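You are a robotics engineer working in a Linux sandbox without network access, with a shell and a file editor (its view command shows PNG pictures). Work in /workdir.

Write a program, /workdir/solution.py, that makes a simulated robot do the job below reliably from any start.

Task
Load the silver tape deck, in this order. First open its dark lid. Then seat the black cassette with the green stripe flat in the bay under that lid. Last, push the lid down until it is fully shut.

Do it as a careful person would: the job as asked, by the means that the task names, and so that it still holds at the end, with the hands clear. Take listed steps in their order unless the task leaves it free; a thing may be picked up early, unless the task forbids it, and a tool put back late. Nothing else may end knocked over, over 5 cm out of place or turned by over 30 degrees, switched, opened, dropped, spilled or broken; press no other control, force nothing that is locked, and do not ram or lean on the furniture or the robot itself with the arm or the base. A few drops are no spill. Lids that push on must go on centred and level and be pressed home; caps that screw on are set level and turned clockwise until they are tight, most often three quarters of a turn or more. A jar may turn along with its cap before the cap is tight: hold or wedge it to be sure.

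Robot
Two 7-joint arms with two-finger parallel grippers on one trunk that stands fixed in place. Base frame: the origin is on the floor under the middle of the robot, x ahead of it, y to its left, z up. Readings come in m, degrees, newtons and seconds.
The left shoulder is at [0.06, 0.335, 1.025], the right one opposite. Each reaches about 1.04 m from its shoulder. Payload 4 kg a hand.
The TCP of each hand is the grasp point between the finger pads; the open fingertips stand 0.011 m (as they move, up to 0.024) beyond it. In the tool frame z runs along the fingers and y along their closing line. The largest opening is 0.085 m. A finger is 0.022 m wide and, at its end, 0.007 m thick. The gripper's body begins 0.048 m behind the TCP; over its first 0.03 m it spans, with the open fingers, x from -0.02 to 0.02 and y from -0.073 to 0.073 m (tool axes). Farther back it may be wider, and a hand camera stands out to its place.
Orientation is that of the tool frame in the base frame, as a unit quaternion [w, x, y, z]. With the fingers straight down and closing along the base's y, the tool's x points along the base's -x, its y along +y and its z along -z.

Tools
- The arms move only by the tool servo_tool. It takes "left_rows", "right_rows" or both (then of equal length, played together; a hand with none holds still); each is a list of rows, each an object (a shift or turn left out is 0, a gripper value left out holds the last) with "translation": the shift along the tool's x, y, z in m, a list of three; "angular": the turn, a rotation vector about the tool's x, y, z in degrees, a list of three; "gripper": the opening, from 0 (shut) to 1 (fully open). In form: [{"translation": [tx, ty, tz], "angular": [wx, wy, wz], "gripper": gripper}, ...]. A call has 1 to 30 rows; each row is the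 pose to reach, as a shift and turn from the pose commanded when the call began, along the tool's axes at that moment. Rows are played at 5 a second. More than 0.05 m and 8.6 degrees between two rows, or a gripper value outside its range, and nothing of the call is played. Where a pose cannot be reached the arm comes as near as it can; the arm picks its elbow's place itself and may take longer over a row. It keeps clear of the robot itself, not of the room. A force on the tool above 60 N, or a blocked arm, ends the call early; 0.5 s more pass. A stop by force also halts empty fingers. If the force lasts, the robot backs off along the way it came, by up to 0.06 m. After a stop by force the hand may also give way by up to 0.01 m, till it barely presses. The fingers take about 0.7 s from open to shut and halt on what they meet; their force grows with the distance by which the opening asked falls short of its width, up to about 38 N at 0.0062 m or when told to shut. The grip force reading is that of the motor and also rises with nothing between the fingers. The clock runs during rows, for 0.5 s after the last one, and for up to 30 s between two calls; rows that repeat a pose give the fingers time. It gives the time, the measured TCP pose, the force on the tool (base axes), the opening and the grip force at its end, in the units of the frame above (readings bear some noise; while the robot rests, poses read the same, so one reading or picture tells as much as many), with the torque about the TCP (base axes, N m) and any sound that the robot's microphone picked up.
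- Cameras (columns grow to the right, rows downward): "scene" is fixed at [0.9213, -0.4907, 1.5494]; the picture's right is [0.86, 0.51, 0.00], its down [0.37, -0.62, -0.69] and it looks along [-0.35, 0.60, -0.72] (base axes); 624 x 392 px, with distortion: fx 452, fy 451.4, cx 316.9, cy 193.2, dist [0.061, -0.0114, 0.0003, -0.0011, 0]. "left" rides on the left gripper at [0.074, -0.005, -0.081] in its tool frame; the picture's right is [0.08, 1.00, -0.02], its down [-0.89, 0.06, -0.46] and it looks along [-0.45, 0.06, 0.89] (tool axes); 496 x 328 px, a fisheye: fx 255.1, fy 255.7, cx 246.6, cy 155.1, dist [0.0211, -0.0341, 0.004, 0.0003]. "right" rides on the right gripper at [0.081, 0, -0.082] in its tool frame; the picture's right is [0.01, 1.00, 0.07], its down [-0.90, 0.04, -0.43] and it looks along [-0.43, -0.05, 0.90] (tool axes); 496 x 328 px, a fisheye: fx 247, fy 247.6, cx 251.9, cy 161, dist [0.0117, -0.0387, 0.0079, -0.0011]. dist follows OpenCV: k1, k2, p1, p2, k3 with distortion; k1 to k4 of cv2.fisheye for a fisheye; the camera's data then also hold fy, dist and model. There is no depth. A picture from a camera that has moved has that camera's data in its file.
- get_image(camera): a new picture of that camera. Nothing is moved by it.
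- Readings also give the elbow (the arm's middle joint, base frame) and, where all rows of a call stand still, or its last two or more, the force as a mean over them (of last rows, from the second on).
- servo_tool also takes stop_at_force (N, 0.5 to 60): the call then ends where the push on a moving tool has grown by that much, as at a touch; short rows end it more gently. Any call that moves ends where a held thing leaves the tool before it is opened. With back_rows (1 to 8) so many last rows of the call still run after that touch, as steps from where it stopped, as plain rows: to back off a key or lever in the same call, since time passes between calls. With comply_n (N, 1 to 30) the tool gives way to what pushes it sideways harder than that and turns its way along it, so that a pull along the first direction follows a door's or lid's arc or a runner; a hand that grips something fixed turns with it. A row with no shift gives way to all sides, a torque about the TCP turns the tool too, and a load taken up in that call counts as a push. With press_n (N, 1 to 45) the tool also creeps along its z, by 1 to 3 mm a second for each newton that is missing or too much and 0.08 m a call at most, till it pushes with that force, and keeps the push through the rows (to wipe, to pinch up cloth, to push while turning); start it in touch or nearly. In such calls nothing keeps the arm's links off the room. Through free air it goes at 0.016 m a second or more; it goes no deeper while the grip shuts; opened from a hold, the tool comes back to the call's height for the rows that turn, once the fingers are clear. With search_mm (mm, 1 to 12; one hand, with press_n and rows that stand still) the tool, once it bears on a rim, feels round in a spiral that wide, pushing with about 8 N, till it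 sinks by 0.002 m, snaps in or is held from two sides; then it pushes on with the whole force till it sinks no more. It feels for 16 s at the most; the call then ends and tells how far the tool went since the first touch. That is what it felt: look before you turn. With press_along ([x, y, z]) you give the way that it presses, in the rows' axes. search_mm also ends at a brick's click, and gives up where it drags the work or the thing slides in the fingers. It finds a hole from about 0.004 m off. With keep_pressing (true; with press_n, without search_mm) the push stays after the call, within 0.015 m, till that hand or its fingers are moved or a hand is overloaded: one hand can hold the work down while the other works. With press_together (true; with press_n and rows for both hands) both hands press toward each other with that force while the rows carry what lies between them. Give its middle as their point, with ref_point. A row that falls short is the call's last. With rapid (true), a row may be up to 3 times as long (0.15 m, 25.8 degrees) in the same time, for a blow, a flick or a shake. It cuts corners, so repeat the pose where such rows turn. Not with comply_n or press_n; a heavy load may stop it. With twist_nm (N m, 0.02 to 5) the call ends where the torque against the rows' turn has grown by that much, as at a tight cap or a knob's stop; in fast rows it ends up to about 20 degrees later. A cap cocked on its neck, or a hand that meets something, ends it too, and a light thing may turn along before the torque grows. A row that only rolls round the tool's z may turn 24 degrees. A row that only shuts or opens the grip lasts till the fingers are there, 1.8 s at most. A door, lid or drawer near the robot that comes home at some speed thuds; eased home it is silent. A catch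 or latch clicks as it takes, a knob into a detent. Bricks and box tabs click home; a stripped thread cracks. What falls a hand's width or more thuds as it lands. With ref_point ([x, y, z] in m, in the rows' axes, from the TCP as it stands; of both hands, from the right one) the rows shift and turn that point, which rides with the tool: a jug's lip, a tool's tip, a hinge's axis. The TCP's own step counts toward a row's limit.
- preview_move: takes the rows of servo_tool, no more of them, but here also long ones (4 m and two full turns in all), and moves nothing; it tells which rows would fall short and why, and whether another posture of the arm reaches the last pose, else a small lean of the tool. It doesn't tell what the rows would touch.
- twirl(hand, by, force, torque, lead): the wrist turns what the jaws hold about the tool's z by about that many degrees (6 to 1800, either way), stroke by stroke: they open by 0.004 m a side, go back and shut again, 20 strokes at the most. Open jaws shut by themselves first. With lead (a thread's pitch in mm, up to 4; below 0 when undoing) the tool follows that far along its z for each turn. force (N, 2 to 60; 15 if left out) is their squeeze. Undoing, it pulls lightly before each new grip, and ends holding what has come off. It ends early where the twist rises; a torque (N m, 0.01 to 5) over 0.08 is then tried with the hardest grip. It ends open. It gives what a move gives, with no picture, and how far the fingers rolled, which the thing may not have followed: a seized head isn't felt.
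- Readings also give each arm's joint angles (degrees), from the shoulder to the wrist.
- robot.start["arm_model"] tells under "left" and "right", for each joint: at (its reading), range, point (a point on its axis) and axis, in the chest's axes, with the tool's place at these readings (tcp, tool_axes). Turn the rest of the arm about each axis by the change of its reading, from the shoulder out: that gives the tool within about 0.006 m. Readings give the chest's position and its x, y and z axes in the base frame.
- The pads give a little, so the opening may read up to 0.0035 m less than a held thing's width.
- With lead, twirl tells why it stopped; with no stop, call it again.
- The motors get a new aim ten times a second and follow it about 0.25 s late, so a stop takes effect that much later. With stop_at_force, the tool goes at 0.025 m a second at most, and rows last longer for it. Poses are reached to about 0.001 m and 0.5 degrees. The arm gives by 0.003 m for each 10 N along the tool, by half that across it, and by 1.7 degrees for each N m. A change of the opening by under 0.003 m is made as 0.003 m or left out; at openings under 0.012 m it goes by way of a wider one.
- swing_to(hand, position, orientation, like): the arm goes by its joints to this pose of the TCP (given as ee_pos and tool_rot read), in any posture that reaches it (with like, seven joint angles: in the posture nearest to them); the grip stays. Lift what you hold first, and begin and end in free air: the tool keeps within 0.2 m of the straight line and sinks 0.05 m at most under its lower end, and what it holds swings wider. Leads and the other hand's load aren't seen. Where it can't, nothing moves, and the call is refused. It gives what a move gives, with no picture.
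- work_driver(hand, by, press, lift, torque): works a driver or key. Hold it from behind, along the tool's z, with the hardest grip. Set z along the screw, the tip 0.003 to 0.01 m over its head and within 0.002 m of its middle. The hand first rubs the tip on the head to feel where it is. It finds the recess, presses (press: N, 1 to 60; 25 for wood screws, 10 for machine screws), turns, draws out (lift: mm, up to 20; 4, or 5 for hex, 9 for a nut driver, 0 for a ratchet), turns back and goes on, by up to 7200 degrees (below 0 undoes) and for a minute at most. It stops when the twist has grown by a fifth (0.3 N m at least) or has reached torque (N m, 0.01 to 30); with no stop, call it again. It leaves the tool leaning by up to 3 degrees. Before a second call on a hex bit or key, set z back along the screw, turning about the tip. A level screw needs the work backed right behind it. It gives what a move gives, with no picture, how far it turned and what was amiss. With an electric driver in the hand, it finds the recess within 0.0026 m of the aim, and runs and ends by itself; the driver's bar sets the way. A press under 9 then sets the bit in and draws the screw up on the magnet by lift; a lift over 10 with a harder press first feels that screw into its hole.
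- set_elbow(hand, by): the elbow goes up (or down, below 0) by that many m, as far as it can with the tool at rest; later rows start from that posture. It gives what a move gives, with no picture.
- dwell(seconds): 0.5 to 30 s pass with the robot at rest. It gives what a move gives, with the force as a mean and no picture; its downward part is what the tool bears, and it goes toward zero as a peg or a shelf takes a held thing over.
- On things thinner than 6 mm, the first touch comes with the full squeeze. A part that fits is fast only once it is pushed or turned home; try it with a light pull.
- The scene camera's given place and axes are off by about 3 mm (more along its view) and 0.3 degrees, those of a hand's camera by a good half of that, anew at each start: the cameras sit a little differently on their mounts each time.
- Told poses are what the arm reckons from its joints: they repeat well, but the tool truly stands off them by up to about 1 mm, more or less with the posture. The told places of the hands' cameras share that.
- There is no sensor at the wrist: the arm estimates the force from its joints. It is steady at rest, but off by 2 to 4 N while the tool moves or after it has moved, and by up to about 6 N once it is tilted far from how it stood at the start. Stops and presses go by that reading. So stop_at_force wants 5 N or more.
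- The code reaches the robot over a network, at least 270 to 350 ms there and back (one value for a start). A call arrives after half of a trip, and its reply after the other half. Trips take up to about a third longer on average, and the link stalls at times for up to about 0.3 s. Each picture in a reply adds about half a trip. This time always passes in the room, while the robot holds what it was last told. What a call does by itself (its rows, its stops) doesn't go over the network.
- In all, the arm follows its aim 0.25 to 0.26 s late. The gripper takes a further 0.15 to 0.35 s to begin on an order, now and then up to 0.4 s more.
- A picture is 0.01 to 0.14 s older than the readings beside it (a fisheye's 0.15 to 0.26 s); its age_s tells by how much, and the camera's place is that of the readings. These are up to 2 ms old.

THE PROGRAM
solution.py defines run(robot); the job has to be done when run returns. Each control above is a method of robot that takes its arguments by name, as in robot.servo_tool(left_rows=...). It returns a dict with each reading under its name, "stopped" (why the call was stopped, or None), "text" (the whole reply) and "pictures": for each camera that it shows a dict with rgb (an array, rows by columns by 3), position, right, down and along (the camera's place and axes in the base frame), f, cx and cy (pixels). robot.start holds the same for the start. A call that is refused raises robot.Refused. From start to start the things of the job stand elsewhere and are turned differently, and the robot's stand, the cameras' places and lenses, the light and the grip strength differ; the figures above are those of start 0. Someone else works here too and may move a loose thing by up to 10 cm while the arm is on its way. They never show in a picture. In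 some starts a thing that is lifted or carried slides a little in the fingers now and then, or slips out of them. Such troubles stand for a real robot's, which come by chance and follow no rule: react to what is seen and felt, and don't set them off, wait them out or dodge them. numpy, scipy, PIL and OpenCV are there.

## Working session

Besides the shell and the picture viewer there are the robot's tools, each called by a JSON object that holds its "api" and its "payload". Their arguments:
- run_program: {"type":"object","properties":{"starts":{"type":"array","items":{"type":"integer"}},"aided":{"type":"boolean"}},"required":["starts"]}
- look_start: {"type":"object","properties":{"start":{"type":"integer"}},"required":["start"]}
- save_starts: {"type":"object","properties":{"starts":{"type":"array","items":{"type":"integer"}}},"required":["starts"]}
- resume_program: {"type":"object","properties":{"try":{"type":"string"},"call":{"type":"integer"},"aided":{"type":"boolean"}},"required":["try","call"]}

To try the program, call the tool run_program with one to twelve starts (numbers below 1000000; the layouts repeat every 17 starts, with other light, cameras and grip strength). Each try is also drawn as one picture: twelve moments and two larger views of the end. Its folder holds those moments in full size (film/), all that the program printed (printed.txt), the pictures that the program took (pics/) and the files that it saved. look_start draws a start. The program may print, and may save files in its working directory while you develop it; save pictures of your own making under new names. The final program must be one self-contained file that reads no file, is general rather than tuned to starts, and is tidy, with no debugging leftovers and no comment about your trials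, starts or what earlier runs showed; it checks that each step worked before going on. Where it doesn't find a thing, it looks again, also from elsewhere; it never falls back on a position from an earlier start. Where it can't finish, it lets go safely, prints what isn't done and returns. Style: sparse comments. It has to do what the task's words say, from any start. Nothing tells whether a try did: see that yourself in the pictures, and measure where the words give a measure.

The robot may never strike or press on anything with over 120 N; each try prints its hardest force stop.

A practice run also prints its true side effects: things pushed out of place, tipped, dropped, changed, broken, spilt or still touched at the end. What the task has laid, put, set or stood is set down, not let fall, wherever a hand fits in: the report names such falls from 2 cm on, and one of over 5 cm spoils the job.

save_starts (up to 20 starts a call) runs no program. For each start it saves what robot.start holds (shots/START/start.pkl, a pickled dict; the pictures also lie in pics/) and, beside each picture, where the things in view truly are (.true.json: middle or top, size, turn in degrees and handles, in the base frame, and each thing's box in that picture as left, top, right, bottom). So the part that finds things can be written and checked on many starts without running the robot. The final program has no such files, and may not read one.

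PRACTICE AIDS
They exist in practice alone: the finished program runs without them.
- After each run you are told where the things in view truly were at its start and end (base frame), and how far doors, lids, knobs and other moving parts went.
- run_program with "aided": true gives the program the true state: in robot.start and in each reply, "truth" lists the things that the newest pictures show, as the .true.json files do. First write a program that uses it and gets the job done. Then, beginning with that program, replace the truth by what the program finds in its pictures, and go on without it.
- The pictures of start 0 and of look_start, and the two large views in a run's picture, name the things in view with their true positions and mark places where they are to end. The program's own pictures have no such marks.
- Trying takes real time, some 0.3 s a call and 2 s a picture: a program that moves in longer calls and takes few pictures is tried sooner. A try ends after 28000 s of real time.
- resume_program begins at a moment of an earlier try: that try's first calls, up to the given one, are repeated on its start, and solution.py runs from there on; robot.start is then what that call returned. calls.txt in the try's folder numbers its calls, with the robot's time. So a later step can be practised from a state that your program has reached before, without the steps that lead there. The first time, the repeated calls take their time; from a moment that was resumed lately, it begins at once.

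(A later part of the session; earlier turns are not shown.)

{"api": "run_program", "payload": {"starts": [13600,15302,17004,18708,20411,22103,23807,25513,27214,28916,30605,32309]}}

```text
start 13600: the program ran to its end; ended at 133 s after 62 calls; force stops 0; side effects: none; picture: runs/035_start13600/film.png
truly, at the start (base frame, m): tape deck lid middle [0.893, -0.084, 0.863], turned to -0.0 degrees (shut 0.0, open 100.0); cassette tape middle [0.664, 0.018, 0.807], turned 171.0 degrees; tape deck bay top [0.897, -0.083, 0.845], turned -87.0 degrees; yellow label record middle [0.653, 0.194, 0.802], turned 0.0 degrees; record player stop key middle [0.788, 0.161, 0.867], slid to -0.0 (shut 0.0, open 0.002); record player start key middle [0.786, 0.211, 0.867], slid to -0.0 (shut 0.0, open 0.002); red label record middle [0.642, 0.403, 0.802], turned 32.0 degrees
truly, at the end (base frame, m): tape deck lid middle [0.893, -0.084, 0.863], turned to -0.0 degrees (shut 0.0, open 100.0); cassette tape middle [0.895, -0.083, 0.851], turned -87.0 degrees; tape deck bay top [0.897, -0.084, 0.845], turned -87.0 degrees; tape deck play key middle [0.805, -0.071, 0.848], slid to -0.0 (shut 0.0, open 0.003); tape deck fast forward key middle [0.807, -0.107, 0.848], slid to -0.0 (shut 0.0, open 0.003); tape deck rewind key middle [0.803, -0.035, 0.848], slid to -0.0 (shut 0.0, open 0.003); tape deck stop key middle [0.809, -0.143, 0.848], slid to -0.0 (shut 0.0, open 0.003); cassette tape middle [0.678, -0.166, 0.807], turned -95.0 degrees; lid middle [0.773, -0.332, 0.891], turned 92.0 degrees; tape deck middle [0.914, -0.083, 0.831], turned -87.0 degrees; pill bottle middle [0.773, -0.332, 0.849], turned 92.0 degrees; record player stop key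 middle [0.788, 0.161, 0.867], slid to -0.0 (shut 0.0, open 0.002); record player start key middle [0.786, 0.211, 0.867], slid to -0.0 (shut 0.0, open 0.002); archive bench slide top drawer middle [0.781, -0.11, 0.674], slid to 0.0 (shut 0.0, open 0.368); slide scanner power switch middle [0.894, -0.354, 0.861], slid to 0.0 (shut 0.0, open 0.014); yellow label record middle [0.653, 0.194, 0.802], turned 0.0 degrees
truly, parts that move: tape deck lid turns from 0 (shut) to 100 (open) degrees: -0 at the start, -0 to 97 on the way, -0 at the end; record player stop key slides from 0 (shut) to 2 (open) mm: -0 at the start, -0 to -0 on the way, -0 at the end; record player start key slides from 0 (shut) to 2 (open) mm: -0 at the start, -0 to -0 on the way, -0 at the end; tape deck play key slides from 0 (shut) to 3 (open) mm: -0 at the start, -0 to -0 on the way, -0 at the end; tape deck fast forward key slides from 0 (shut) to 3 (open) mm: -0 at the start, -0 to -0 on the way, -0 at the end; tape deck rewind key slides from 0 (shut) to 3 (open) mm: -0 at the start, -0 to -0 on the way, -0 at the end; tape deck stop key slides from 0 (shut) to 3 (open) mm: -0 at the start, -0 to -0 on the way, -0 at the end; archive bench slide top drawer slides from 0 (shut) to 368 (open) mm: 0 at the start, 0 to 0 on the way, 0 at the end
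Done: the cassette is seated and the lid is shut.

start 15302: the program ran to its end; ended at 140 s after 62 calls; force stops 0; side effects: none; picture: runs/035_start15302/film.png
truly, at the start (base frame, m): tape deck lid middle [0.856, -0.029, 0.868], turned to -0.0 degrees (shut 0.0, open 100.0); cassette tape middle [0.605, 0.074, 0.811], turned -21.0 degrees; tape deck bay top [0.859, -0.029, 0.849], turned -85.0 degrees; tumbler middle [0.613, -0.287, 0.851], turned -59.0 degrees
truly, at the end (base frame, m): tape deck lid middle [0.855, -0.029, 0.868], turned to -0.0 degrees (shut 0.0, open 100.0); cassette tape middle [0.858, -0.03, 0.855], turned -85.0 degrees; tape deck bay top [0.859, -0.029, 0.849], turned -85.0 degrees; tape deck fast forward key middle [0.77, -0.055, 0.853], slid to -0.0 (shut 0.0, open 0.003); tape deck play key middle [0.767, -0.019, 0.853], slid to -0.0 (shut 0.0, open 0.003); tape deck stop key middle [0.773, -0.091, 0.853], slid to -0.0 (shut 0.0, open 0.003); tape deck rewind key middle [0.763, 0.017, 0.853], slid to -0.0 (shut 0.0, open 0.003); cassette tape middle [0.643, -0.118, 0.811], turned -93.0 degrees; tape deck middle [0.876, -0.028, 0.835], turned -85.0 degrees; record player stop key middle [0.743, 0.212, 0.872], slid to -0.0 (shut 0.0, open 0.002); tumbler middle [0.613, -0.287, 0.851], turned -59.0 degrees; tumbler middle [0.751, -0.323, 0.851], turned 31.0 degrees; record player start key middle [0.739, 0.262, 0.872], slid to -0.0 (shut 0.0, open 0.002); archive bench slide top drawer middle [0.743, -0.059, 0.679], slid to 0.0 (shut 0.0, open 0.368); slide scanner power switch middle [0.865, -0.3, 0.865], slid to 0.0 (shut 0.0, open 0.014); yellow label record middle [0.607, 0.24, 0.806], turned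 2.0 degrees
truly, parts that move: tape deck lid turns from 0 (shut) to 100 (open) degrees: -0 at the start, -0 to 98.4 on the way, -0 at the end; tape deck fast forward key slides from 0 (shut) to 3 (open) mm: -0 at the start, -0 to -0 on the way, -0 at the end; tape deck play key slides from 0 (shut) to 3 (open) mm: -0 at the start, -0 to -0 on the way, -0 at the end; tape deck stop key slides from 0 (shut) to 3 (open) mm: -0 at the start, -0 to -0 on the way, -0 at the end; tape deck rewind key slides from 0 (shut) to 3 (open) mm: -0 at the start, -0 to -0 on the way, -0 at the end; record player stop key slides from 0 (shut) to 2 (open) mm: -0 at the start, -0 to -0 on the way, -0 at the end; archive bench slide top drawer slides from 0 (shut) to 368 (open) mm: 0 at the start, 0 to 0 on the way, 0 at the end; record player start key slides from 0 (shut) to 2 (open) mm: -0 at the start, -0 to -0 on the way, -0 at the end
Done: the cassette is seated and the lid is shut.

start 17004: the program ran to its end; ended at 149 s after 63 calls; force stops 0; side effects: none; picture: runs/035_start17004/film.png
truly, at the start (base frame, m): tape deck lid middle [0.87, -0.148, 0.858], turned to -0.0 degrees (shut 0.0, open 100.0); cassette tape middle [0.61, 0.017, 0.802], turned 21.0 degrees; tape deck bay top [0.873, -0.148, 0.84], turned -94.0 degrees; cassette tape middle [0.646, -0.204, 0.802], turned -102.0 degrees; straw goat middle [0.67, -0.393, 0.862], turned -40.0 degrees
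truly, at the end (base frame, m): tape deck lid middle [0.87, -0.148, 0.858], turned to -0.0 degrees (shut 0.0, open 100.0); cassette tape middle [0.873, -0.148, 0.846], turned -94.0 degrees; tape deck bay top [0.873, -0.148, 0.84], turned -94.0 degrees; tape deck play key middle [0.783, -0.125, 0.843], slid to -0.0 (shut 0.0, open 0.003); tape deck fast forward key middle [0.781, -0.161, 0.843], slid to -0.0 (shut 0.0, open 0.003); tape deck rewind key middle [0.786, -0.089, 0.843], slid to -0.0 (shut 0.0, open 0.003); tape deck stop key middle [0.779, -0.197, 0.843], slid to -0.0 (shut 0.0, open 0.003); cassette tape middle [0.646, -0.204, 0.802], turned -102.0 degrees; tape deck middle [0.89, -0.15, 0.826], turned -94.0 degrees; straw goat middle [0.67, -0.393, 0.862], turned -40.0 degrees; record player stop key middle [0.794, 0.107, 0.862], slid to -0.0 (shut 0.0, open 0.002); record player start key middle [0.797, 0.157, 0.862], slid to -0.0 (shut 0.0, open 0.002); archive bench slide top drawer middle [0.754, -0.161, 0.669], slid to 0.0 (shut 0.0, open 0.368); slide scanner power switch middle [0.839, -0.417, 0.856], slid to 0.0 (shut 0.0, open 0.014); yellow label record middle [0.663, 0.155, 0.797], turned -6.0 degrees; record player tone arm middle [0.955, 0.122, 0.899], turned to -0.0 degrees (shut 0.0, open 4.0)
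truly, parts that move: tape deck lid turns from 0 (shut) to 100 (open) degrees: -0 at the start, -0 to 97 on the way, -0 at the end; tape deck play key slides from 0 (shut) to 3 (open) mm: -0 at the start, -0 to -0 on the way, -0 at the end; tape deck fast forward key slides from 0 (shut) to 3 (open) mm: -0 at the start, -0 to -0 on the way, -0 at the end; tape deck rewind key slides from 0 (shut) to 3 (open) mm: -0 at the start, -0 to -0 on the way, -0 at the end; tape deck stop key slides from 0 (shut) to 3 (open) mm: -0 at the start, -0 to -0 on the way, -0 at the end; record player stop key slides from 0 (shut) to 2 (open) mm: -0 at the start, -0 to -0 on the way, -0 at the end; archive bench slide top drawer slides from 0 (shut) to 368 (open) mm: 0 at the start, 0 to 0 on the way, 0 at the end; record player start key slides from 0 (shut) to 2 (open) mm: -0 at the start, -0 to -0 on the way, -0 at the end
Done: the cassette is seated and the lid is shut.

start 18708: the program ran to its end; ended at 132 s after 61 calls; force stops 0; side effects: none; picture: runs/035_start18708/film.png
truly, at the start (base frame, m): tape deck lid middle [0.866, -0.051, 0.872], turned to -0.0 degrees (shut 0.0, open 100.0); cassette tape middle [0.612, 0.032, 0.815], turned -121.0 degrees; tape deck bay top [0.869, -0.051, 0.853], turned -85.0 degrees; cassette tape middle [0.653, -0.139, 0.815], turned -93.0 degrees; yellow label record middle [0.617, 0.219, 0.81], turned 2.0 degrees
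truly, at the end (base frame, m): tape deck lid middle [0.866, -0.051, 0.872], turned to -0.0 degrees (shut 0.0, open 100.0); cassette tape middle [0.867, -0.049, 0.859], turned -85.0 degrees; tape deck bay top [0.869, -0.051, 0.853], turned -85.0 degrees; tape deck play key middle [0.777, -0.04, 0.856], slid to -0.0 (shut 0.0, open 0.003); tape deck fast forward key middle [0.78, -0.076, 0.856], slid to -0.0 (shut 0.0, open 0.003); tape deck rewind key middle [0.774, -0.005, 0.856], slid to -0.0 (shut 0.0, open 0.003); tape deck stop key middle [0.783, -0.112, 0.856], slid to -0.0 (shut 0.0, open 0.003); cassette tape middle [0.653, -0.139, 0.815], turned -93.0 degrees; tape deck middle [0.886, -0.049, 0.839], turned -85.0 degrees; record player stop key middle [0.753, 0.19, 0.875], slid to -0.0 (shut 0.0, open 0.002); record player start key middle [0.749, 0.24, 0.875], slid to -0.0 (shut 0.0, open 0.002); archive bench slide top drawer middle [0.754, -0.081, 0.683], slid to 0.0 (shut 0.0, open 0.368); slide scanner power switch middle [0.875, -0.321, 0.869], slid to 0.0 (shut 0.0, open 0.014); yellow label record middle [0.617, 0.219, 0.81], turned 2.0 degrees; record player tone arm middle [0.911, 0.229, 0.913], turned to -0.0 degrees (shut 0.0, open 4.0); slide scanner scan key middle [0.884, -0.393, 0.869], slid to -0.0 (shut 0.0, open 0.002)
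truly, parts that move: tape deck lid turns from 0 (shut) to 100 (open) degrees: -0 at the start, -0 to 96.5 on the way, -0 at the end; tape deck fast forward key slides from 0 (shut) to 3 (open) mm: -0 at the start, -0 to -0 on the way, -0 at the end; tape deck play key slides from 0 (shut) to 3 (open) mm: -0 at the start, -0 to -0 on the way, -0 at the end; tape deck stop key slides from 0 (shut) to 3 (open) mm: -0 at the start, -0 to -0 on the way, -0 at the end; tape deck rewind key slides from 0 (shut) to 3 (open) mm: -0 at the start, -0 to -0 on the way, -0 at the end; record player stop key slides from 0 (shut) to 2 (open) mm: -0 at the start, -0 to -0 on the way, -0 at the end; archive bench slide top drawer slides from 0 (shut) to 368 (open) mm: 0 at the start, 0 to 0 on the way, 0 at the end; slide scanner power switch slides from 0 (shut) to 14 (open) mm: 0 at the start, 0 to 0 on the way, 0 at the end
Done: the cassette is seated and the lid is shut.

start 20411: the program ran to its end; ended at 164 s after 74 calls; force stops 0; side effects: none; picture: runs/035_start20411/film.png
truly, at the start (base frame, m): tape deck lid middle [0.857, -0.128, 0.872], turned to -0.0 degrees (shut 0.0, open 100.0); cassette tape middle [0.596, 0.004, 0.816], turned 11.0 degrees; tape deck bay top [0.86, -0.128, 0.854], turned -92.0 degrees; cassette tape middle [0.635, -0.191, 0.816], turned -100.0 degrees; tape deck stop key middle [0.768, -0.179, 0.857], slid to -0.0 (shut 0.0, open 0.003)
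truly, at the end (base frame, m): tape deck lid middle [0.857, -0.127, 0.872], turned to -0.0 degrees (shut 0.0, open 100.0); cassette tape middle [0.859, -0.128, 0.86], turned -92.0 degrees; tape deck bay top [0.86, -0.128, 0.854], turned -92.0 degrees; tape deck play key middle [0.77, -0.107, 0.857], slid to -0.0 (shut 0.0, open 0.003); tape deck fast forward key middle [0.769, -0.143, 0.857], slid to -0.0 (shut 0.0, open 0.003); tape deck rewind key middle [0.771, -0.071, 0.857], slid to -0.0 (shut 0.0, open 0.003); tape deck stop key middle [0.768, -0.179, 0.857], slid to -0.0 (shut 0.0, open 0.003); cassette tape middle [0.635, -0.191, 0.816], turned -100.0 degrees; tape deck middle [0.877, -0.128, 0.84], turned -92.0 degrees; record player stop key middle [0.773, 0.125, 0.876], slid to -0.0 (shut 0.0, open 0.002); record player start key middle [0.774, 0.175, 0.876], slid to -0.0 (shut 0.0, open 0.002); archive bench slide top drawer middle [0.742, -0.144, 0.683], slid to 0.0 (shut 0.0, open 0.368); slide scanner power switch middle [0.835, -0.397, 0.87], slid to 0.0 (shut 0.0, open 0.014); yellow label record middle [0.641, 0.169, 0.811], turned -4.0 degrees; record player tone arm middle [0.933, 0.145, 0.913], turned to -0.0 degrees (shut 0.0, open 4.0); slide scanner scan key middle [0.835, -0.469, 0.87], slid to -0.0 (shut 0.0, open 0.002)
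truly, parts that move: tape deck lid turns from 0 (shut) to 100 (open) degrees: -0 at the start, -0 to 97.9 on the way, -0 at the end; tape deck stop key slides from 0 (shut) to 3 (open) mm: -0 at the start, -0 to -0 on the way, -0 at the end; tape deck fast forward key slides from 0 (shut) to 3 (open) mm: -0 at the start, -0 to -0 on the way, -0 at the end; tape deck play key slides from 0 (shut) to 3 (open) mm: -0 at the start, -0 to -0 on the way, -0 at the end; tape deck rewind key slides from 0 (shut) to 3 (open) mm: -0 at the start, -0 to -0 on the way, -0 at the end; record player stop key slides from 0 (shut) to 2 (open) mm: -0 at the start, -0 to -0 on the way, -0 at the end; archive bench slide top drawer slides from 0 (shut) to 368 (open) mm: 0 at the start, 0 to 0 on the way, 0 at the end; slide scanner power switch slides from 0 (shut) to 14 (open) mm: 0 at the start, 0 to 0 on the way, 0 at the end
Done: the cassette is seated and the lid is shut.

start 22103: the program ran to its end; ended at 166 s after 73 calls; force stops 0; side effects: none; picture: runs/035_start22103/film.png
truly, at the start (base frame, m): tape deck lid middle [0.849, -0.118, 0.863], turned to -0.0 degrees (shut 0.0, open 100.0); cassette tape middle [0.621, -0.041, 0.806], turned 33.0 degrees; tape deck bay top [0.852, -0.119, 0.844], turned -95.0 degrees; yellow label record middle [0.65, 0.19, 0.801], turned -8.0 degrees; cassette tape middle [0.624, -0.169, 0.806], turned -103.0 degrees; box of gauze pads middle [0.685, -0.327, 0.853], turned -138.0 degrees; record player stop key middle [0.779, 0.139, 0.866], slid to -0.0 (shut 0.0, open 0.002); record player start key middle [0.784, 0.189, 0.866], slid to -0.0 (shut 0.0, open 0.002); tape deck rewind key middle [0.766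, -0.057, 0.847], slid to -0.0 (shut 0.0, open 0.003); tape deck play key middle [0.763, -0.093, 0.847], slid to -0.0 (shut 0.0, open 0.003); tape deck stop key middle [0.757, -0.164, 0.847], slid to -0.0 (shut 0.0, open 0.003); tape deck fast forward key middle [0.76, -0.129, 0.847], slid to -0.0 (shut 0.0, open 0.003)
truly, at the end (base frame, m): tape deck lid middle [0.849, -0.118, 0.863], turned to -0.0 degrees (shut 0.0, open 100.0); cassette tape middle [0.851, -0.118, 0.85], turned -95.0 degrees; tape deck bay top [0.852, -0.119, 0.844], turned -95.0 degrees; tape deck play key middle [0.763, -0.093, 0.847], slid to -0.0 (shut 0.0, open 0.003); tape deck fast forward key middle [0.76, -0.129, 0.847], slid to -0.0 (shut 0.0, open 0.003); tape deck rewind key middle [0.766, -0.057, 0.847], slid to -0.0 (shut 0.0, open 0.003); tape deck stop key middle [0.757, -0.164, 0.847], slid to -0.0 (shut 0.0, open 0.003); cassette tape middle [0.624, -0.169, 0.806], turned -103.0 degrees; box of gauze pads middle [0.685, -0.327, 0.853], turned -138.0 degrees; tape deck middle [0.869, -0.12, 0.83], turned -95.0 degrees; record player stop key middle [0.779, 0.139, 0.866], slid to -0.0 (shut 0.0, open 0.002); record player start key middle [0.784, 0.189, 0.866], slid to -0.0 (shut 0.0, open 0.002); archive bench slide top drawer middle [0.733, -0.128, 0.674], slid to 0.0 (shut 0.0, open 0.368); slide scanner power switch middle [0.811, -0.386, 0.86], slid to 0.0 (shut 0.0, open 0.014); yellow label record middle [0.65, 0.19, 0.801], turned -8.0 degrees; record player tone arm middle [0.941, 0.15, 0.904], turned to -0.0 degrees (shut 0.0, open 4.0)
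truly, parts that move: tape deck lid turns from 0 (shut) to 100 (open) degrees: -0 at the start, -0 to 97.4 on the way, -0 at the end; record player stop key slides from 0 (shut) to 2 (open) mm: -0 at the start, -0 to -0 on the way, -0 at the end; record player start key slides from 0 (shut) to 2 (open) mm: -0 at the start, -0 to -0 on the way, -0 at the end; tape deck rewind key slides from 0 (shut) to 3 (open) mm: -0 at the start, -0 to -0 on the way, -0 at the end; tape deck play key slides from 0 (shut) to 3 (open) mm: -0 at the start, -0 to -0 on the way, -0 at the end; tape deck stop key slides from 0 (shut) to 3 (open) mm: -0 at the start, -0 to -0 on the way, -0 at the end; tape deck fast forward key slides from 0 (shut) to 3 (open) mm: -0 at the start, -0 to -0 on the way, -0 at the end; slide scanner power switch slides from 0 (shut) to 14 (open) mm: 0 at the start, 0 to 0 on the way, 0 at the end
Done: the cassette is seated and the lid is shut.

start 23807: the program ran to its end; ended at 168 s after 77 calls; force stops 0; side effects: none; picture: runs/035_start23807/film.png
truly, at the start (base frame, m): tape deck lid middle [0.879, -0.186, 0.865], turned to -0.0 degrees (shut 0.0, open 100.0); cassette tape middle [0.698, -0.092, 0.808], turned -149.0 degrees; tape deck bay top [0.883, -0.186, 0.846], turned -93.0 degrees; yellow label record middle [0.671, 0.116, 0.803], turned -6.0 degrees; record player stop key middle [0.801, 0.069, 0.868], slid to -0.0 (shut 0.0, open 0.002); record player start key middle [0.804, 0.119, 0.868], slid to -0.0 (shut 0.0, open 0.002); red label record middle [0.682, 0.325, 0.803], turned 25.0 degrees
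truly, at the end (base frame, m): tape deck lid middle [0.879, -0.186, 0.865], turned to -0.0 degrees (shut 0.0, open 100.0); cassette tape middle [0.881, -0.187, 0.852], turned -93.0 degrees; tape deck bay top [0.882, -0.186, 0.846], turned -93.0 degrees; tape deck play key middle [0.792, -0.163, 0.849], slid to -0.0 (shut 0.0, open 0.003); tape deck fast forward key middle [0.79, -0.199, 0.849], slid to -0.0 (shut 0.0, open 0.003); tape deck rewind key middle [0.794, -0.127, 0.849], slid to -0.0 (shut 0.0, open 0.003); tape deck stop key middle [0.788, -0.235, 0.849], slid to -0.0 (shut 0.0, open 0.003); cassette tape middle [0.656, -0.244, 0.808], turned -101.0 degrees; tape deck middle [0.899, -0.187, 0.832], turned -93.0 degrees; tall speaker middle [0.747, -0.45, 0.897], turned -115.0 degrees; record player stop key middle [0.801, 0.069, 0.868], slid to -0.0 (shut 0.0, open 0.002); record player start key middle [0.804, 0.119, 0.868], slid to -0.0 (shut 0.0, open 0.002); archive bench slide top drawer middle [0.764, -0.2, 0.676], slid to 0.0 (shut 0.0, open 0.368); slide scanner power switch middle [0.851, -0.455, 0.862], slid to 0.0 (shut 0.0, open 0.014); yellow label record middle [0.671, 0.116, 0.803], turned -6.0 degrees; record player tone arm middle [0.962, 0.085, 0.905], turned to -0.0 degrees (shut 0.0, open 4.0)
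truly, parts that move: tape deck lid turns from 0 (shut) to 100 (open) degrees: -0 at the start, -0 to 96.2 on the way, -0 at the end; record player stop key slides from 0 (shut) to 2 (open) mm: -0 at the start, -0 to -0 on the way, -0 at the end; record player start key slides from 0 (shut) to 2 (open) mm: -0 at the start, -0 to -0 on the way, -0 at the end; tape deck fast forward key slides from 0 (shut) to 3 (open) mm: -0 at the start, -0 to -0 on the way, -0 at the end; tape deck play key slides from 0 (shut) to 3 (open) mm: -0 at the start, -0 to -0 on the way, -0 at the end; tape deck stop key slides from 0 (shut) to 3 (open) mm: -0 at the start, -0 to -0 on the way, -0 at the end; tape deck rewind key slides from 0 (shut) to 3 (open) mm: -0 at the start, -0 to -0 on the way, -0 at the end; archive bench slide top drawer slides from 0 (shut) to 368 (open) mm: 0 at the start, 0 to 0 on the way, 0 at the end
Done: the cassette is seated and the lid is shut.

start 25513: the program ran to its end; ended at 163 s after 73 calls; force stops 0; side effects: none; picture: runs/035_start25513/film.png
truly, at the start (base frame, m): tape deck lid middle [0.879, -0.031, 0.861], turned to -0.0 degrees (shut 0.0, open 100.0); cassette tape middle [0.645, 0.09, 0.804], turned 16.0 degrees; tape deck bay top [0.883, -0.03, 0.842], turned -84.0 degrees; box of gauze pads middle [0.658, -0.294, 0.851], turned -118.0 degrees; yellow label record middle [0.624, 0.233, 0.799], turned 4.0 degrees; cassette tape middle [0.669, -0.125, 0.804], turned -92.0 degrees; record player start key middle [0.755, 0.257, 0.864], slid to -0.0 (shut 0.0, open 0.002); record player stop key middle [0.761, 0.208, 0.864], slid to -0.0 (shut 0.0, open 0.002)
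truly, at the end (base frame, m): tape deck lid middle [0.879, -0.031, 0.861], turned to -0.0 degrees (shut 0.0, open 100.0); cassette tape middle [0.881, -0.03, 0.848], turned -84.0 degrees; tape deck bay top [0.883, -0.03, 0.842], turned -84.0 degrees; tape deck play key middle [0.79, -0.023, 0.845], slid to -0.0 (shut 0.0, open 0.003); tape deck fast forward key middle [0.794, -0.058, 0.845], slid to -0.0 (shut 0.0, open 0.003); tape deck rewind key middle [0.786, 0.013, 0.845], slid to -0.0 (shut 0.0, open 0.003); tape deck stop key middle [0.798, -0.094, 0.845], slid to -0.0 (shut 0.0, open 0.003); cassette tape middle [0.669, -0.125, 0.804], turned -92.0 degrees; tape deck middle [0.899, -0.029, 0.828], turned -84.0 degrees; box of gauze pads middle [0.658, -0.294, 0.851], turned -118.0 degrees; record player stop key middle [0.761, 0.208, 0.864], slid to -0.0 (shut 0.0, open 0.002); record player start key middle [0.755, 0.257, 0.864], slid to -0.0 (shut 0.0, open 0.002); archive bench slide top drawer middle [0.768, -0.063, 0.672], slid to 0.0 (shut 0.0, open 0.368); slide scanner power switch middle [0.895, -0.301, 0.858], slid to 0.0 (shut 0.0, open 0.014); yellow label record middle [0.624, 0.233, 0.799], turned 4.0 degrees; record player tone arm middle [0.917, 0.25, 0.901], turned to -0.0 degrees (shut 0.0, open 4.0)
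truly, parts that move: tape deck lid turns from 0 (shut) to 100 (open) degrees: -0 at the start, -0 to 96.7 on the way, -0 at the end; record player start key slides from 0 (shut) to 2 (open) mm: -0 at the start, -0 to -0 on the way, -0 at the end; record player stop key slides from 0 (shut) to 2 (open) mm: -0 at the start, -0 to -0 on the way, -0 at the end; tape deck play key slides from 0 (shut) to 3 (open) mm: -0 at the start, -0 to -0 on the way, -0 at the end; tape deck fast forward key slides from 0 (shut) to 3 (open) mm: -0 at the start, -0 to -0 on the way, -0 at the end; tape deck rewind key slides from 0 (shut) to 3 (open) mm: -0 at the start, -0 to -0 on the way, -0 at the end; tape deck stop key slides from 0 (shut) to 3 (open) mm: -0 at the start, -0 to -0 on the way, -0 at the end; archive bench slide top drawer slides from 0 (shut) to 368 (open) mm: 0 at the start, 0 to 0 on the way, 0 at the end
Done: the cassette is seated and the lid is shut.

start 27214: the program ran to its end; ended at 164 s after 73 calls; force stops 0; side effects: none; picture: runs/035_start27214/film.png
truly, at the start (base frame, m): tape deck lid middle [0.804, -0.231, 0.858], turned to -0.0 degrees (shut 0.0, open 100.0); cassette tape middle [0.546, -0.069, 0.801], turned -33.0 degrees; tape deck bay top [0.807, -0.231, 0.839], turned -96.0 degrees; yellow label record middle [0.613, 0.083, 0.796], turned -9.0 degrees; record player stop key middle [0.741, 0.028, 0.861], slid to -0.0 (shut 0.0, open 0.002); record player start key middle [0.746, 0.078, 0.861], slid to -0.0 (shut 0.0, open 0.002); red label record middle [0.637, 0.292, 0.796], turned 22.0 degrees; cassette tape middle [0.578, -0.275, 0.801], turned -104.0 degrees; tape deck rewind key middle [0.723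, -0.167, 0.842], slid to -0.0 (shut 0.0, open 0.003); record player tone arm middle [0.903, 0.035, 0.899], turned to -0.0 degrees (shut 0.0, open 4.0); tape deck play key middle [0.719, -0.203, 0.842], slid to -0.0 (shut 0.0, open 0.003); record player speed switch middle [0.776, 0.341, 0.864], slid to 0.0 (shut 0.0, open 0.014); record player platter middle [0.884, 0.208, 0.869], turned to -0.0 degrees (shut 0.0, open 360.0); tape deck fast forward key middle [0.715, -0.239, 0.842], slid to -0.0 (shut 0.0, open 0.003); record player middle [0.879, 0.164, 0.838], turned -96.0 degrees; tape deck stop key middle [0.71, -0.274, 0.842], slid to -0.0 (shut 0.0, open 0.003)
truly, at the end (base frame, m): tape deck lid middle [0.803, -0.23, 0.858], turned to -0.0 degrees (shut 0.0, open 100.0); cassette tape middle [0.81, -0.233, 0.845], turned -99.0 degrees; tape deck bay top [0.807, -0.231, 0.839], turned -97.0 degrees; tape deck play key middle [0.718, -0.203, 0.842], slid to -0.0 (shut 0.0, open 0.003); tape deck fast forward key middle [0.714, -0.238, 0.842], slid to -0.0 (shut 0.0, open 0.003); tape deck rewind key middle [0.723, -0.167, 0.842], slid to -0.0 (shut 0.0, open 0.003); tape deck stop key middle [0.71, -0.274, 0.842], slid to -0.0 (shut 0.0, open 0.003); cassette tape middle [0.578, -0.275, 0.801], turned -104.0 degrees; tape deck middle [0.824, -0.233, 0.825], turned -97.0 degrees; cactus middle [0.64, -0.461, 0.876], turned -48.0 degrees; record player stop key middle [0.741, 0.028, 0.861], slid to -0.0 (shut 0.0, open 0.002); record player start key middle [0.746, 0.078, 0.861], slid to -0.0 (shut 0.0, open 0.002); archive bench slide top drawer middle [0.688, -0.238, 0.669], slid to 0.0 (shut 0.0, open 0.368); slide scanner power switch middle [0.759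, -0.497, 0.855], slid to 0.0 (shut 0.0, open 0.014); yellow label record middle [0.613, 0.083, 0.796], turned -9.0 degrees; record player tone arm middle [0.903, 0.035, 0.899], turned to -0.0 degrees (shut 0.0, open 4.0)
truly, parts that move: tape deck lid turns from 0 (shut) to 100 (open) degrees: -0 at the start, -0 to 97.7 on the way, -0 at the end; record player stop key slides from 0 (shut) to 2 (open) mm: -0 at the start, -0 to -0 on the way, -0 at the end; record player start key slides from 0 (shut) to 2 (open) mm: -0 at the start, -0 to -0 on the way, -0 at the end; tape deck rewind key slides from 0 (shut) to 3 (open) mm: -0 at the start, -0 to -0 on the way, -0 at the end; record player tone arm turns from 0 (shut) to 4 (open) degrees: -0 at the start, -0 to -0 on the way, -0 at the end; tape deck play key slides from 0 (shut) to 3 (open) mm: -0 at the start, -0 to -0 on the way, -0 at the end; record player speed switch slides from 0 (shut) to 14 (open) mm: 0 at the start, 0 to 0 on the way, 0 at the end; record player platter turns from 0 (shut) to 360 (open) degrees: -0 at the start, -0 to -0 on the way, -0 at the end
Done: the cassette is seated and the lid is shut.

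start 28916: the program ran to its end; ended at 162 s after 79 calls; force stops 0; side effects: none; picture: runs/035_start28916/film.png
truly, at the start (base frame, m): tape deck lid middle [0.867, -0.069, 0.864], turned to -0.0 degrees (shut 0.0, open 100.0); cassette tape middle [0.679, 0.023, 0.807], turned 5.0 degrees; tape deck bay top [0.871, -0.069, 0.845], turned -86.0 degrees; cactus middle [0.68, -0.294, 0.882], turned -138.0 degrees; cassette tape middle [0.653, -0.153, 0.807], turned -94.0 degrees; yellow label record middle [0.625, 0.206, 0.802], turned 1.0 degrees
truly, at the end (base frame, m): tape deck lid middle [0.867, -0.069, 0.864], turned to -0.0 degrees (shut 0.0, open 100.0); cassette tape middle [0.87, -0.068, 0.851], turned -86.0 degrees; tape deck bay top [0.871, -0.069, 0.845], turned -86.0 degrees; tape deck play key middle [0.779, -0.057, 0.848], slid to -0.0 (shut 0.0, open 0.003); tape deck fast forward key middle [0.781, -0.093, 0.848], slid to -0.0 (shut 0.0, open 0.003); tape deck rewind key middle [0.776, -0.021, 0.848], slid to -0.0 (shut 0.0, open 0.003); tape deck stop key middle [0.783, -0.129, 0.848], slid to -0.0 (shut 0.0, open 0.003); cassette tape middle [0.653, -0.153, 0.807], turned -94.0 degrees; cactus middle [0.68, -0.294, 0.882], turned -138.0 degrees; tape deck middle [0.888, -0.068, 0.831], turned -86.0 degrees; record player stop key middle [0.76, 0.175, 0.867], slid to -0.0 (shut 0.0, open 0.002); record player start key middle [0.757, 0.225, 0.867], slid to -0.0 (shut 0.0, open 0.002); archive bench slide top drawer middle [0.755, -0.096, 0.675], slid to 0.0 (shut 0.0, open 0.368); slide scanner power switch middle [0.871, -0.339, 0.861], slid to 0.0 (shut 0.0, open 0.014); yellow label record middle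 [0.625, 0.206, 0.802], turned 1.0 degrees; record player tone arm middle [0.918, 0.21, 0.904], turned to -0.0 degrees (shut 0.0, open 4.0)
truly, parts that move: tape deck lid turns from 0 (shut) to 100 (open) degrees: -0 at the start, -0 to 97.1 on the way, -0 at the end; tape deck fast forward key slides from 0 (shut) to 3 (open) mm: -0 at the start, -0 to -0 on the way, -0 at the end; tape deck play key slides from 0 (shut) to 3 (open) mm: -0 at the start, -0 to -0 on the way, -0 at the end; tape deck stop key slides from 0 (shut) to 3 (open) mm: -0 at the start, -0 to -0 on the way, -0 at the end; tape deck rewind key slides from 0 (shut) to 3 (open) mm: -0 at the start, -0 to -0 on the way, -0 at the end; record player stop key slides from 0 (shut) to 2 (open) mm: -0 at the start, -0 to -0 on the way, -0 at the end; archive bench slide top drawer slides from 0 (shut) to 368 (open) mm: 0 at the start, 0 to 0 on the way, 0 at the end; record player start key slides from 0 (shut) to 2 (open) mm: -0 at the start, -0 to -0 on the way, -0 at the end
Done: the cassette is seated and the lid is shut.

start 30605: the program ran to its end; ended at 158 s after 71 calls; force stops 0; side effects: none; picture: runs/035_start30605/film.png
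truly, at the start (base frame, m): tape deck lid middle [0.836, -0.063, 0.872], turned to -0.0 degrees (shut 0.0, open 100.0); cassette tape middle [0.565, 0.022, 0.815], turned -123.0 degrees; tape deck bay top [0.839, -0.062, 0.853], turned -87.0 degrees; cassette tape middle [0.62, -0.145, 0.815], turned -95.0 degrees; cactus middle [0.664, -0.286, 0.89], turned 26.0 degrees; yellow label record middle [0.595, 0.214, 0.81], turned 0.0 degrees
truly, at the end (base frame, m): tape deck lid middle [0.835, -0.063, 0.872], turned to -0.0 degrees (shut 0.0, open 100.0); cassette tape middle [0.837, -0.063, 0.859], turned -87.0 degrees; tape deck bay top [0.839, -0.062, 0.853], turned -87.0 degrees; tape deck fast forward key middle [0.749, -0.085, 0.856], slid to -0.0 (shut 0.0, open 0.003); tape deck play key middle [0.747, -0.05, 0.856], slid to -0.0 (shut 0.0, open 0.003); tape deck stop key middle [0.751, -0.121, 0.856], slid to -0.0 (shut 0.0, open 0.003); tape deck rewind key middle [0.745, -0.014, 0.856], slid to -0.0 (shut 0.0, open 0.003); cassette tape middle [0.62, -0.145, 0.815], turned -95.0 degrees; cactus middle [0.664, -0.286, 0.89], turned 26.0 degrees; tape deck middle [0.856, -0.061, 0.839], turned -87.0 degrees; record player stop key middle [0.73, 0.182, 0.875], slid to -0.0 (shut 0.0, open 0.002); record player start key middle [0.728, 0.232, 0.875], slid to -0.0 (shut 0.0, open 0.002); archive bench slide top drawer middle [0.723, -0.089, 0.683], slid to 0.0 (shut 0.0, open 0.368); slide scanner power switch middle [0.837, -0.333, 0.869], slid to 0.0 (shut 0.0, open 0.014); yellow label record middle [0.595, 0.214, 0.81], turned 0.0 degrees; record player tone arm middle [0.889, 0.216, 0.913], turned to -0.0 degrees (shut 0.0, open 4.0)
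truly, parts that move: tape deck lid turns from 0 (shut) to 100 (open) degrees: -0 at the start, -0 to 96.6 on the way, -0 at the end; tape deck play key slides from 0 (shut) to 3 (open) mm: -0 at the start, -0 to -0 on the way, -0 at the end; tape deck fast forward key slides from 0 (shut) to 3 (open) mm: -0 at the start, -0 to -0 on the way, -0 at the end; tape deck rewind key slides from 0 (shut) to 3 (open) mm: -0 at the start, -0 to -0 on the way, -0 at the end; tape deck stop key slides from 0 (shut) to 3 (open) mm: -0 at the start, -0 to -0 on the way, -0 at the end; record player stop key slides from 0 (shut) to 2 (open) mm: -0 at the start, -0 to -0 on the way, -0 at the end; archive bench slide top drawer slides from 0 (shut) to 368 (open) mm: 0 at the start, 0 to 0 on the way, 0 at the end; record player start key slides from 0 (shut) to 2 (open) mm: -0 at the start, -0 to -0 on the way, -0 at the end
Done: the cassette is seated and the lid is shut.

start 32309: the program ran to its end; ended at 143 s after 62 calls; force stops 0; side effects: none; picture: runs/035_start32309/film.png
truly, at the start (base frame, m): tape deck lid middle [0.859, -0.1, 0.858], turned to -0.0 degrees (shut 0.0, open 100.0); cassette tape middle [0.637, -0.008, 0.802], turned -174.0 degrees; tape deck bay top [0.863, -0.1, 0.84], turned -92.0 degrees; yellow label record middle [0.643, 0.196, 0.797], turned -4.0 degrees; record player stop key middle [0.775, 0.152, 0.862], slid to -0.0 (shut 0.0, open 0.002); box of gauze pads middle [0.688, -0.303, 0.848], turned 89.0 degrees; record player start key middle [0.776, 0.202, 0.862], slid to -0.0 (shut 0.0, open 0.002); cassette tape middle [0.638, -0.164, 0.802], turned -100.0 degrees; tape deck rewind key middle [0.773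, -0.044, 0.843], slid to -0.0 (shut 0.0, open 0.003)
truly, at the end (base frame, m): tape deck lid middle [0.859, -0.1, 0.858], turned to -0.0 degrees (shut 0.0, open 100.0); cassette tape middle [0.861, -0.099, 0.846], turned -91.0 degrees; tape deck bay top [0.863, -0.1, 0.84], turned -92.0 degrees; tape deck play key middle [0.772, -0.08, 0.843], slid to -0.0 (shut 0.0, open 0.003); tape deck fast forward key middle [0.771, -0.116, 0.843], slid to -0.0 (shut 0.0, open 0.003); tape deck rewind key middle [0.773, -0.044, 0.843], slid to -0.0 (shut 0.0, open 0.003); tape deck stop key middle [0.77, -0.152, 0.843], slid to -0.0 (shut 0.0, open 0.003); cassette tape middle [0.638, -0.164, 0.802], turned -100.0 degrees; box of gauze pads middle [0.688, -0.303, 0.848], turned 89.0 degrees; tape deck middle [0.88, -0.101, 0.826], turned -92.0 degrees; record player stop key middle [0.775, 0.152, 0.862], slid to -0.0 (shut 0.0, open 0.002); record player start key middle [0.776, 0.202, 0.862], slid to -0.0 (shut 0.0, open 0.002); archive bench slide top drawer middle [0.745, -0.117, 0.669], slid to 0.0 (shut 0.0, open 0.368); slide scanner power switch middle [0.838, -0.369, 0.856], slid to 0.0 (shut 0.0, open 0.014); yellow label record middle [0.643, 0.196, 0.797], turned -4.0 degrees; record player tone arm middle [0.935, 0.173, 0.899], turned to -0.0 degrees (shut 0.0, open 4.0)
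truly, parts that move: tape deck lid turns from 0 (shut) to 100 (open) degrees: -0 at the start, -0 to 96.6 on the way, -0 at the end; record player stop key slides from 0 (shut) to 2 (open) mm: -0 at the start, -0 to -0 on the way, -0 at the end; record player start key slides from 0 (shut) to 2 (open) mm: -0 at the start, -0 to -0 on the way, -0 at the end; tape deck rewind key slides from 0 (shut) to 3 (open) mm: -0 at the start, -0 to -0 on the way, -0 at the end; tape deck play key slides from 0 (shut) to 3 (open) mm: -0 at the start, -0 to -0 on the way, -0 at the end; tape deck fast forward key slides from 0 (shut) to 3 (open) mm: -0 at the start, -0 to -0 on the way, -0 at the end; tape deck stop key slides from 0 (shut) to 3 (open) mm: -0 at the start, -0 to -0 on the way, -0 at the end; archive bench slide top drawer slides from 0 (shut) to 368 (open) mm: 0 at the start, 0 to 0 on the way, 0 at the end
Done: the cassette is seated and the lid is shut.
```

```bash
cd /workdir/runs; for d in 035_*; do printf "%s " $d; awk '{printf "%s", ($4=="get_image"?"P":($4=="swing_to"?"W":"s"))}' $d/calls.txt; echo; done; for d in 035_*; do echo $d; cat $d/printed.txt; done
```

```text
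035_start13600 sWPsPsPssPsPsssssssPssssPsPsPssPssPsssPsPsssssPsPsPssssssssPss
035_start15302 sWPsPsPssPsPsssssssPssssPsPsPsssPssPssPsPsssssPsPsPssssssssPss
035_start17004 sWPsPsPssPsPsssssssPssssPsPsPssPssPsssPsPssssssPsPsPssssssssPss
035_start18708 sWPsPsPssPsPsssssssPssssPsPsPssPssPssPsPsssssPsPsPssssssssPss
035_start20411 sWPsPsPssPsPsssssssPssssPsPsPsssPssPsPsPssPssPsssPsPssssssPsPsPssssssssPss
035_start22103 sWPsPsPssPsPsssssssPssssPsPsPssPssPsPsPssPssPsssPsPssssssPsPsPssssssssPss
035_start23807 sWPsPsPssPsPsssssssPssssPsPsPssPssPsssssPsPsPssPssPssPsPsssssPsPsPssssssssPss
035_start25513 sWPsPsPssPsPsssssssPssssPsPsPssPssPsPsPssPssPsssPsPssssssPsPsPssssssssPss
035_start27214 sWPsPsPssPsPsssssssPssssPsPsPsssPssPsPsPsssPssPssPsPsssssPsPsPssssssssPss
035_start28916 sWPsPsPssPsPsssssssPssssPsPsPssPssPsssssPsPsPsssPssPsssPsPsssssPsPsPssssssssPss
035_start30605 sWPsPsPssPsPsssssssPssssPsPsPssPssPsPsPssPssPssPsPsssssPsPsPssssssssPss
035_start32309 sWPsPsPssPsPsssssssPssssPsPsPssPssPsssPsPsssssPsPsPssssssssPss
035_start13600
Done: the cassette is seated and the lid is shut.
035_start15302
Done: the cassette is seated and the lid is shut.
035_start17004
Done: the cassette is seated and the lid is shut.
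035_start18708
Done: the cassette is seated and the lid is shut.
035_start20411
Done: the cassette is seated and the lid is shut.
035_start22103
Done: the cassette is seated and the lid is shut.
035_start23807
Done: the cassette is seated and the lid is shut.
035_start25513
Done: the cassette is seated and the lid is shut.
035_start27214
Done: the cassette is seated and the lid is shut.
035_start28916
Done: the cassette is seated and the lid is shut.
035_start30605
Done: the cassette is seated and the lid is shut.
035_start32309
Done: the cassette is seated and the lid is shut.
```

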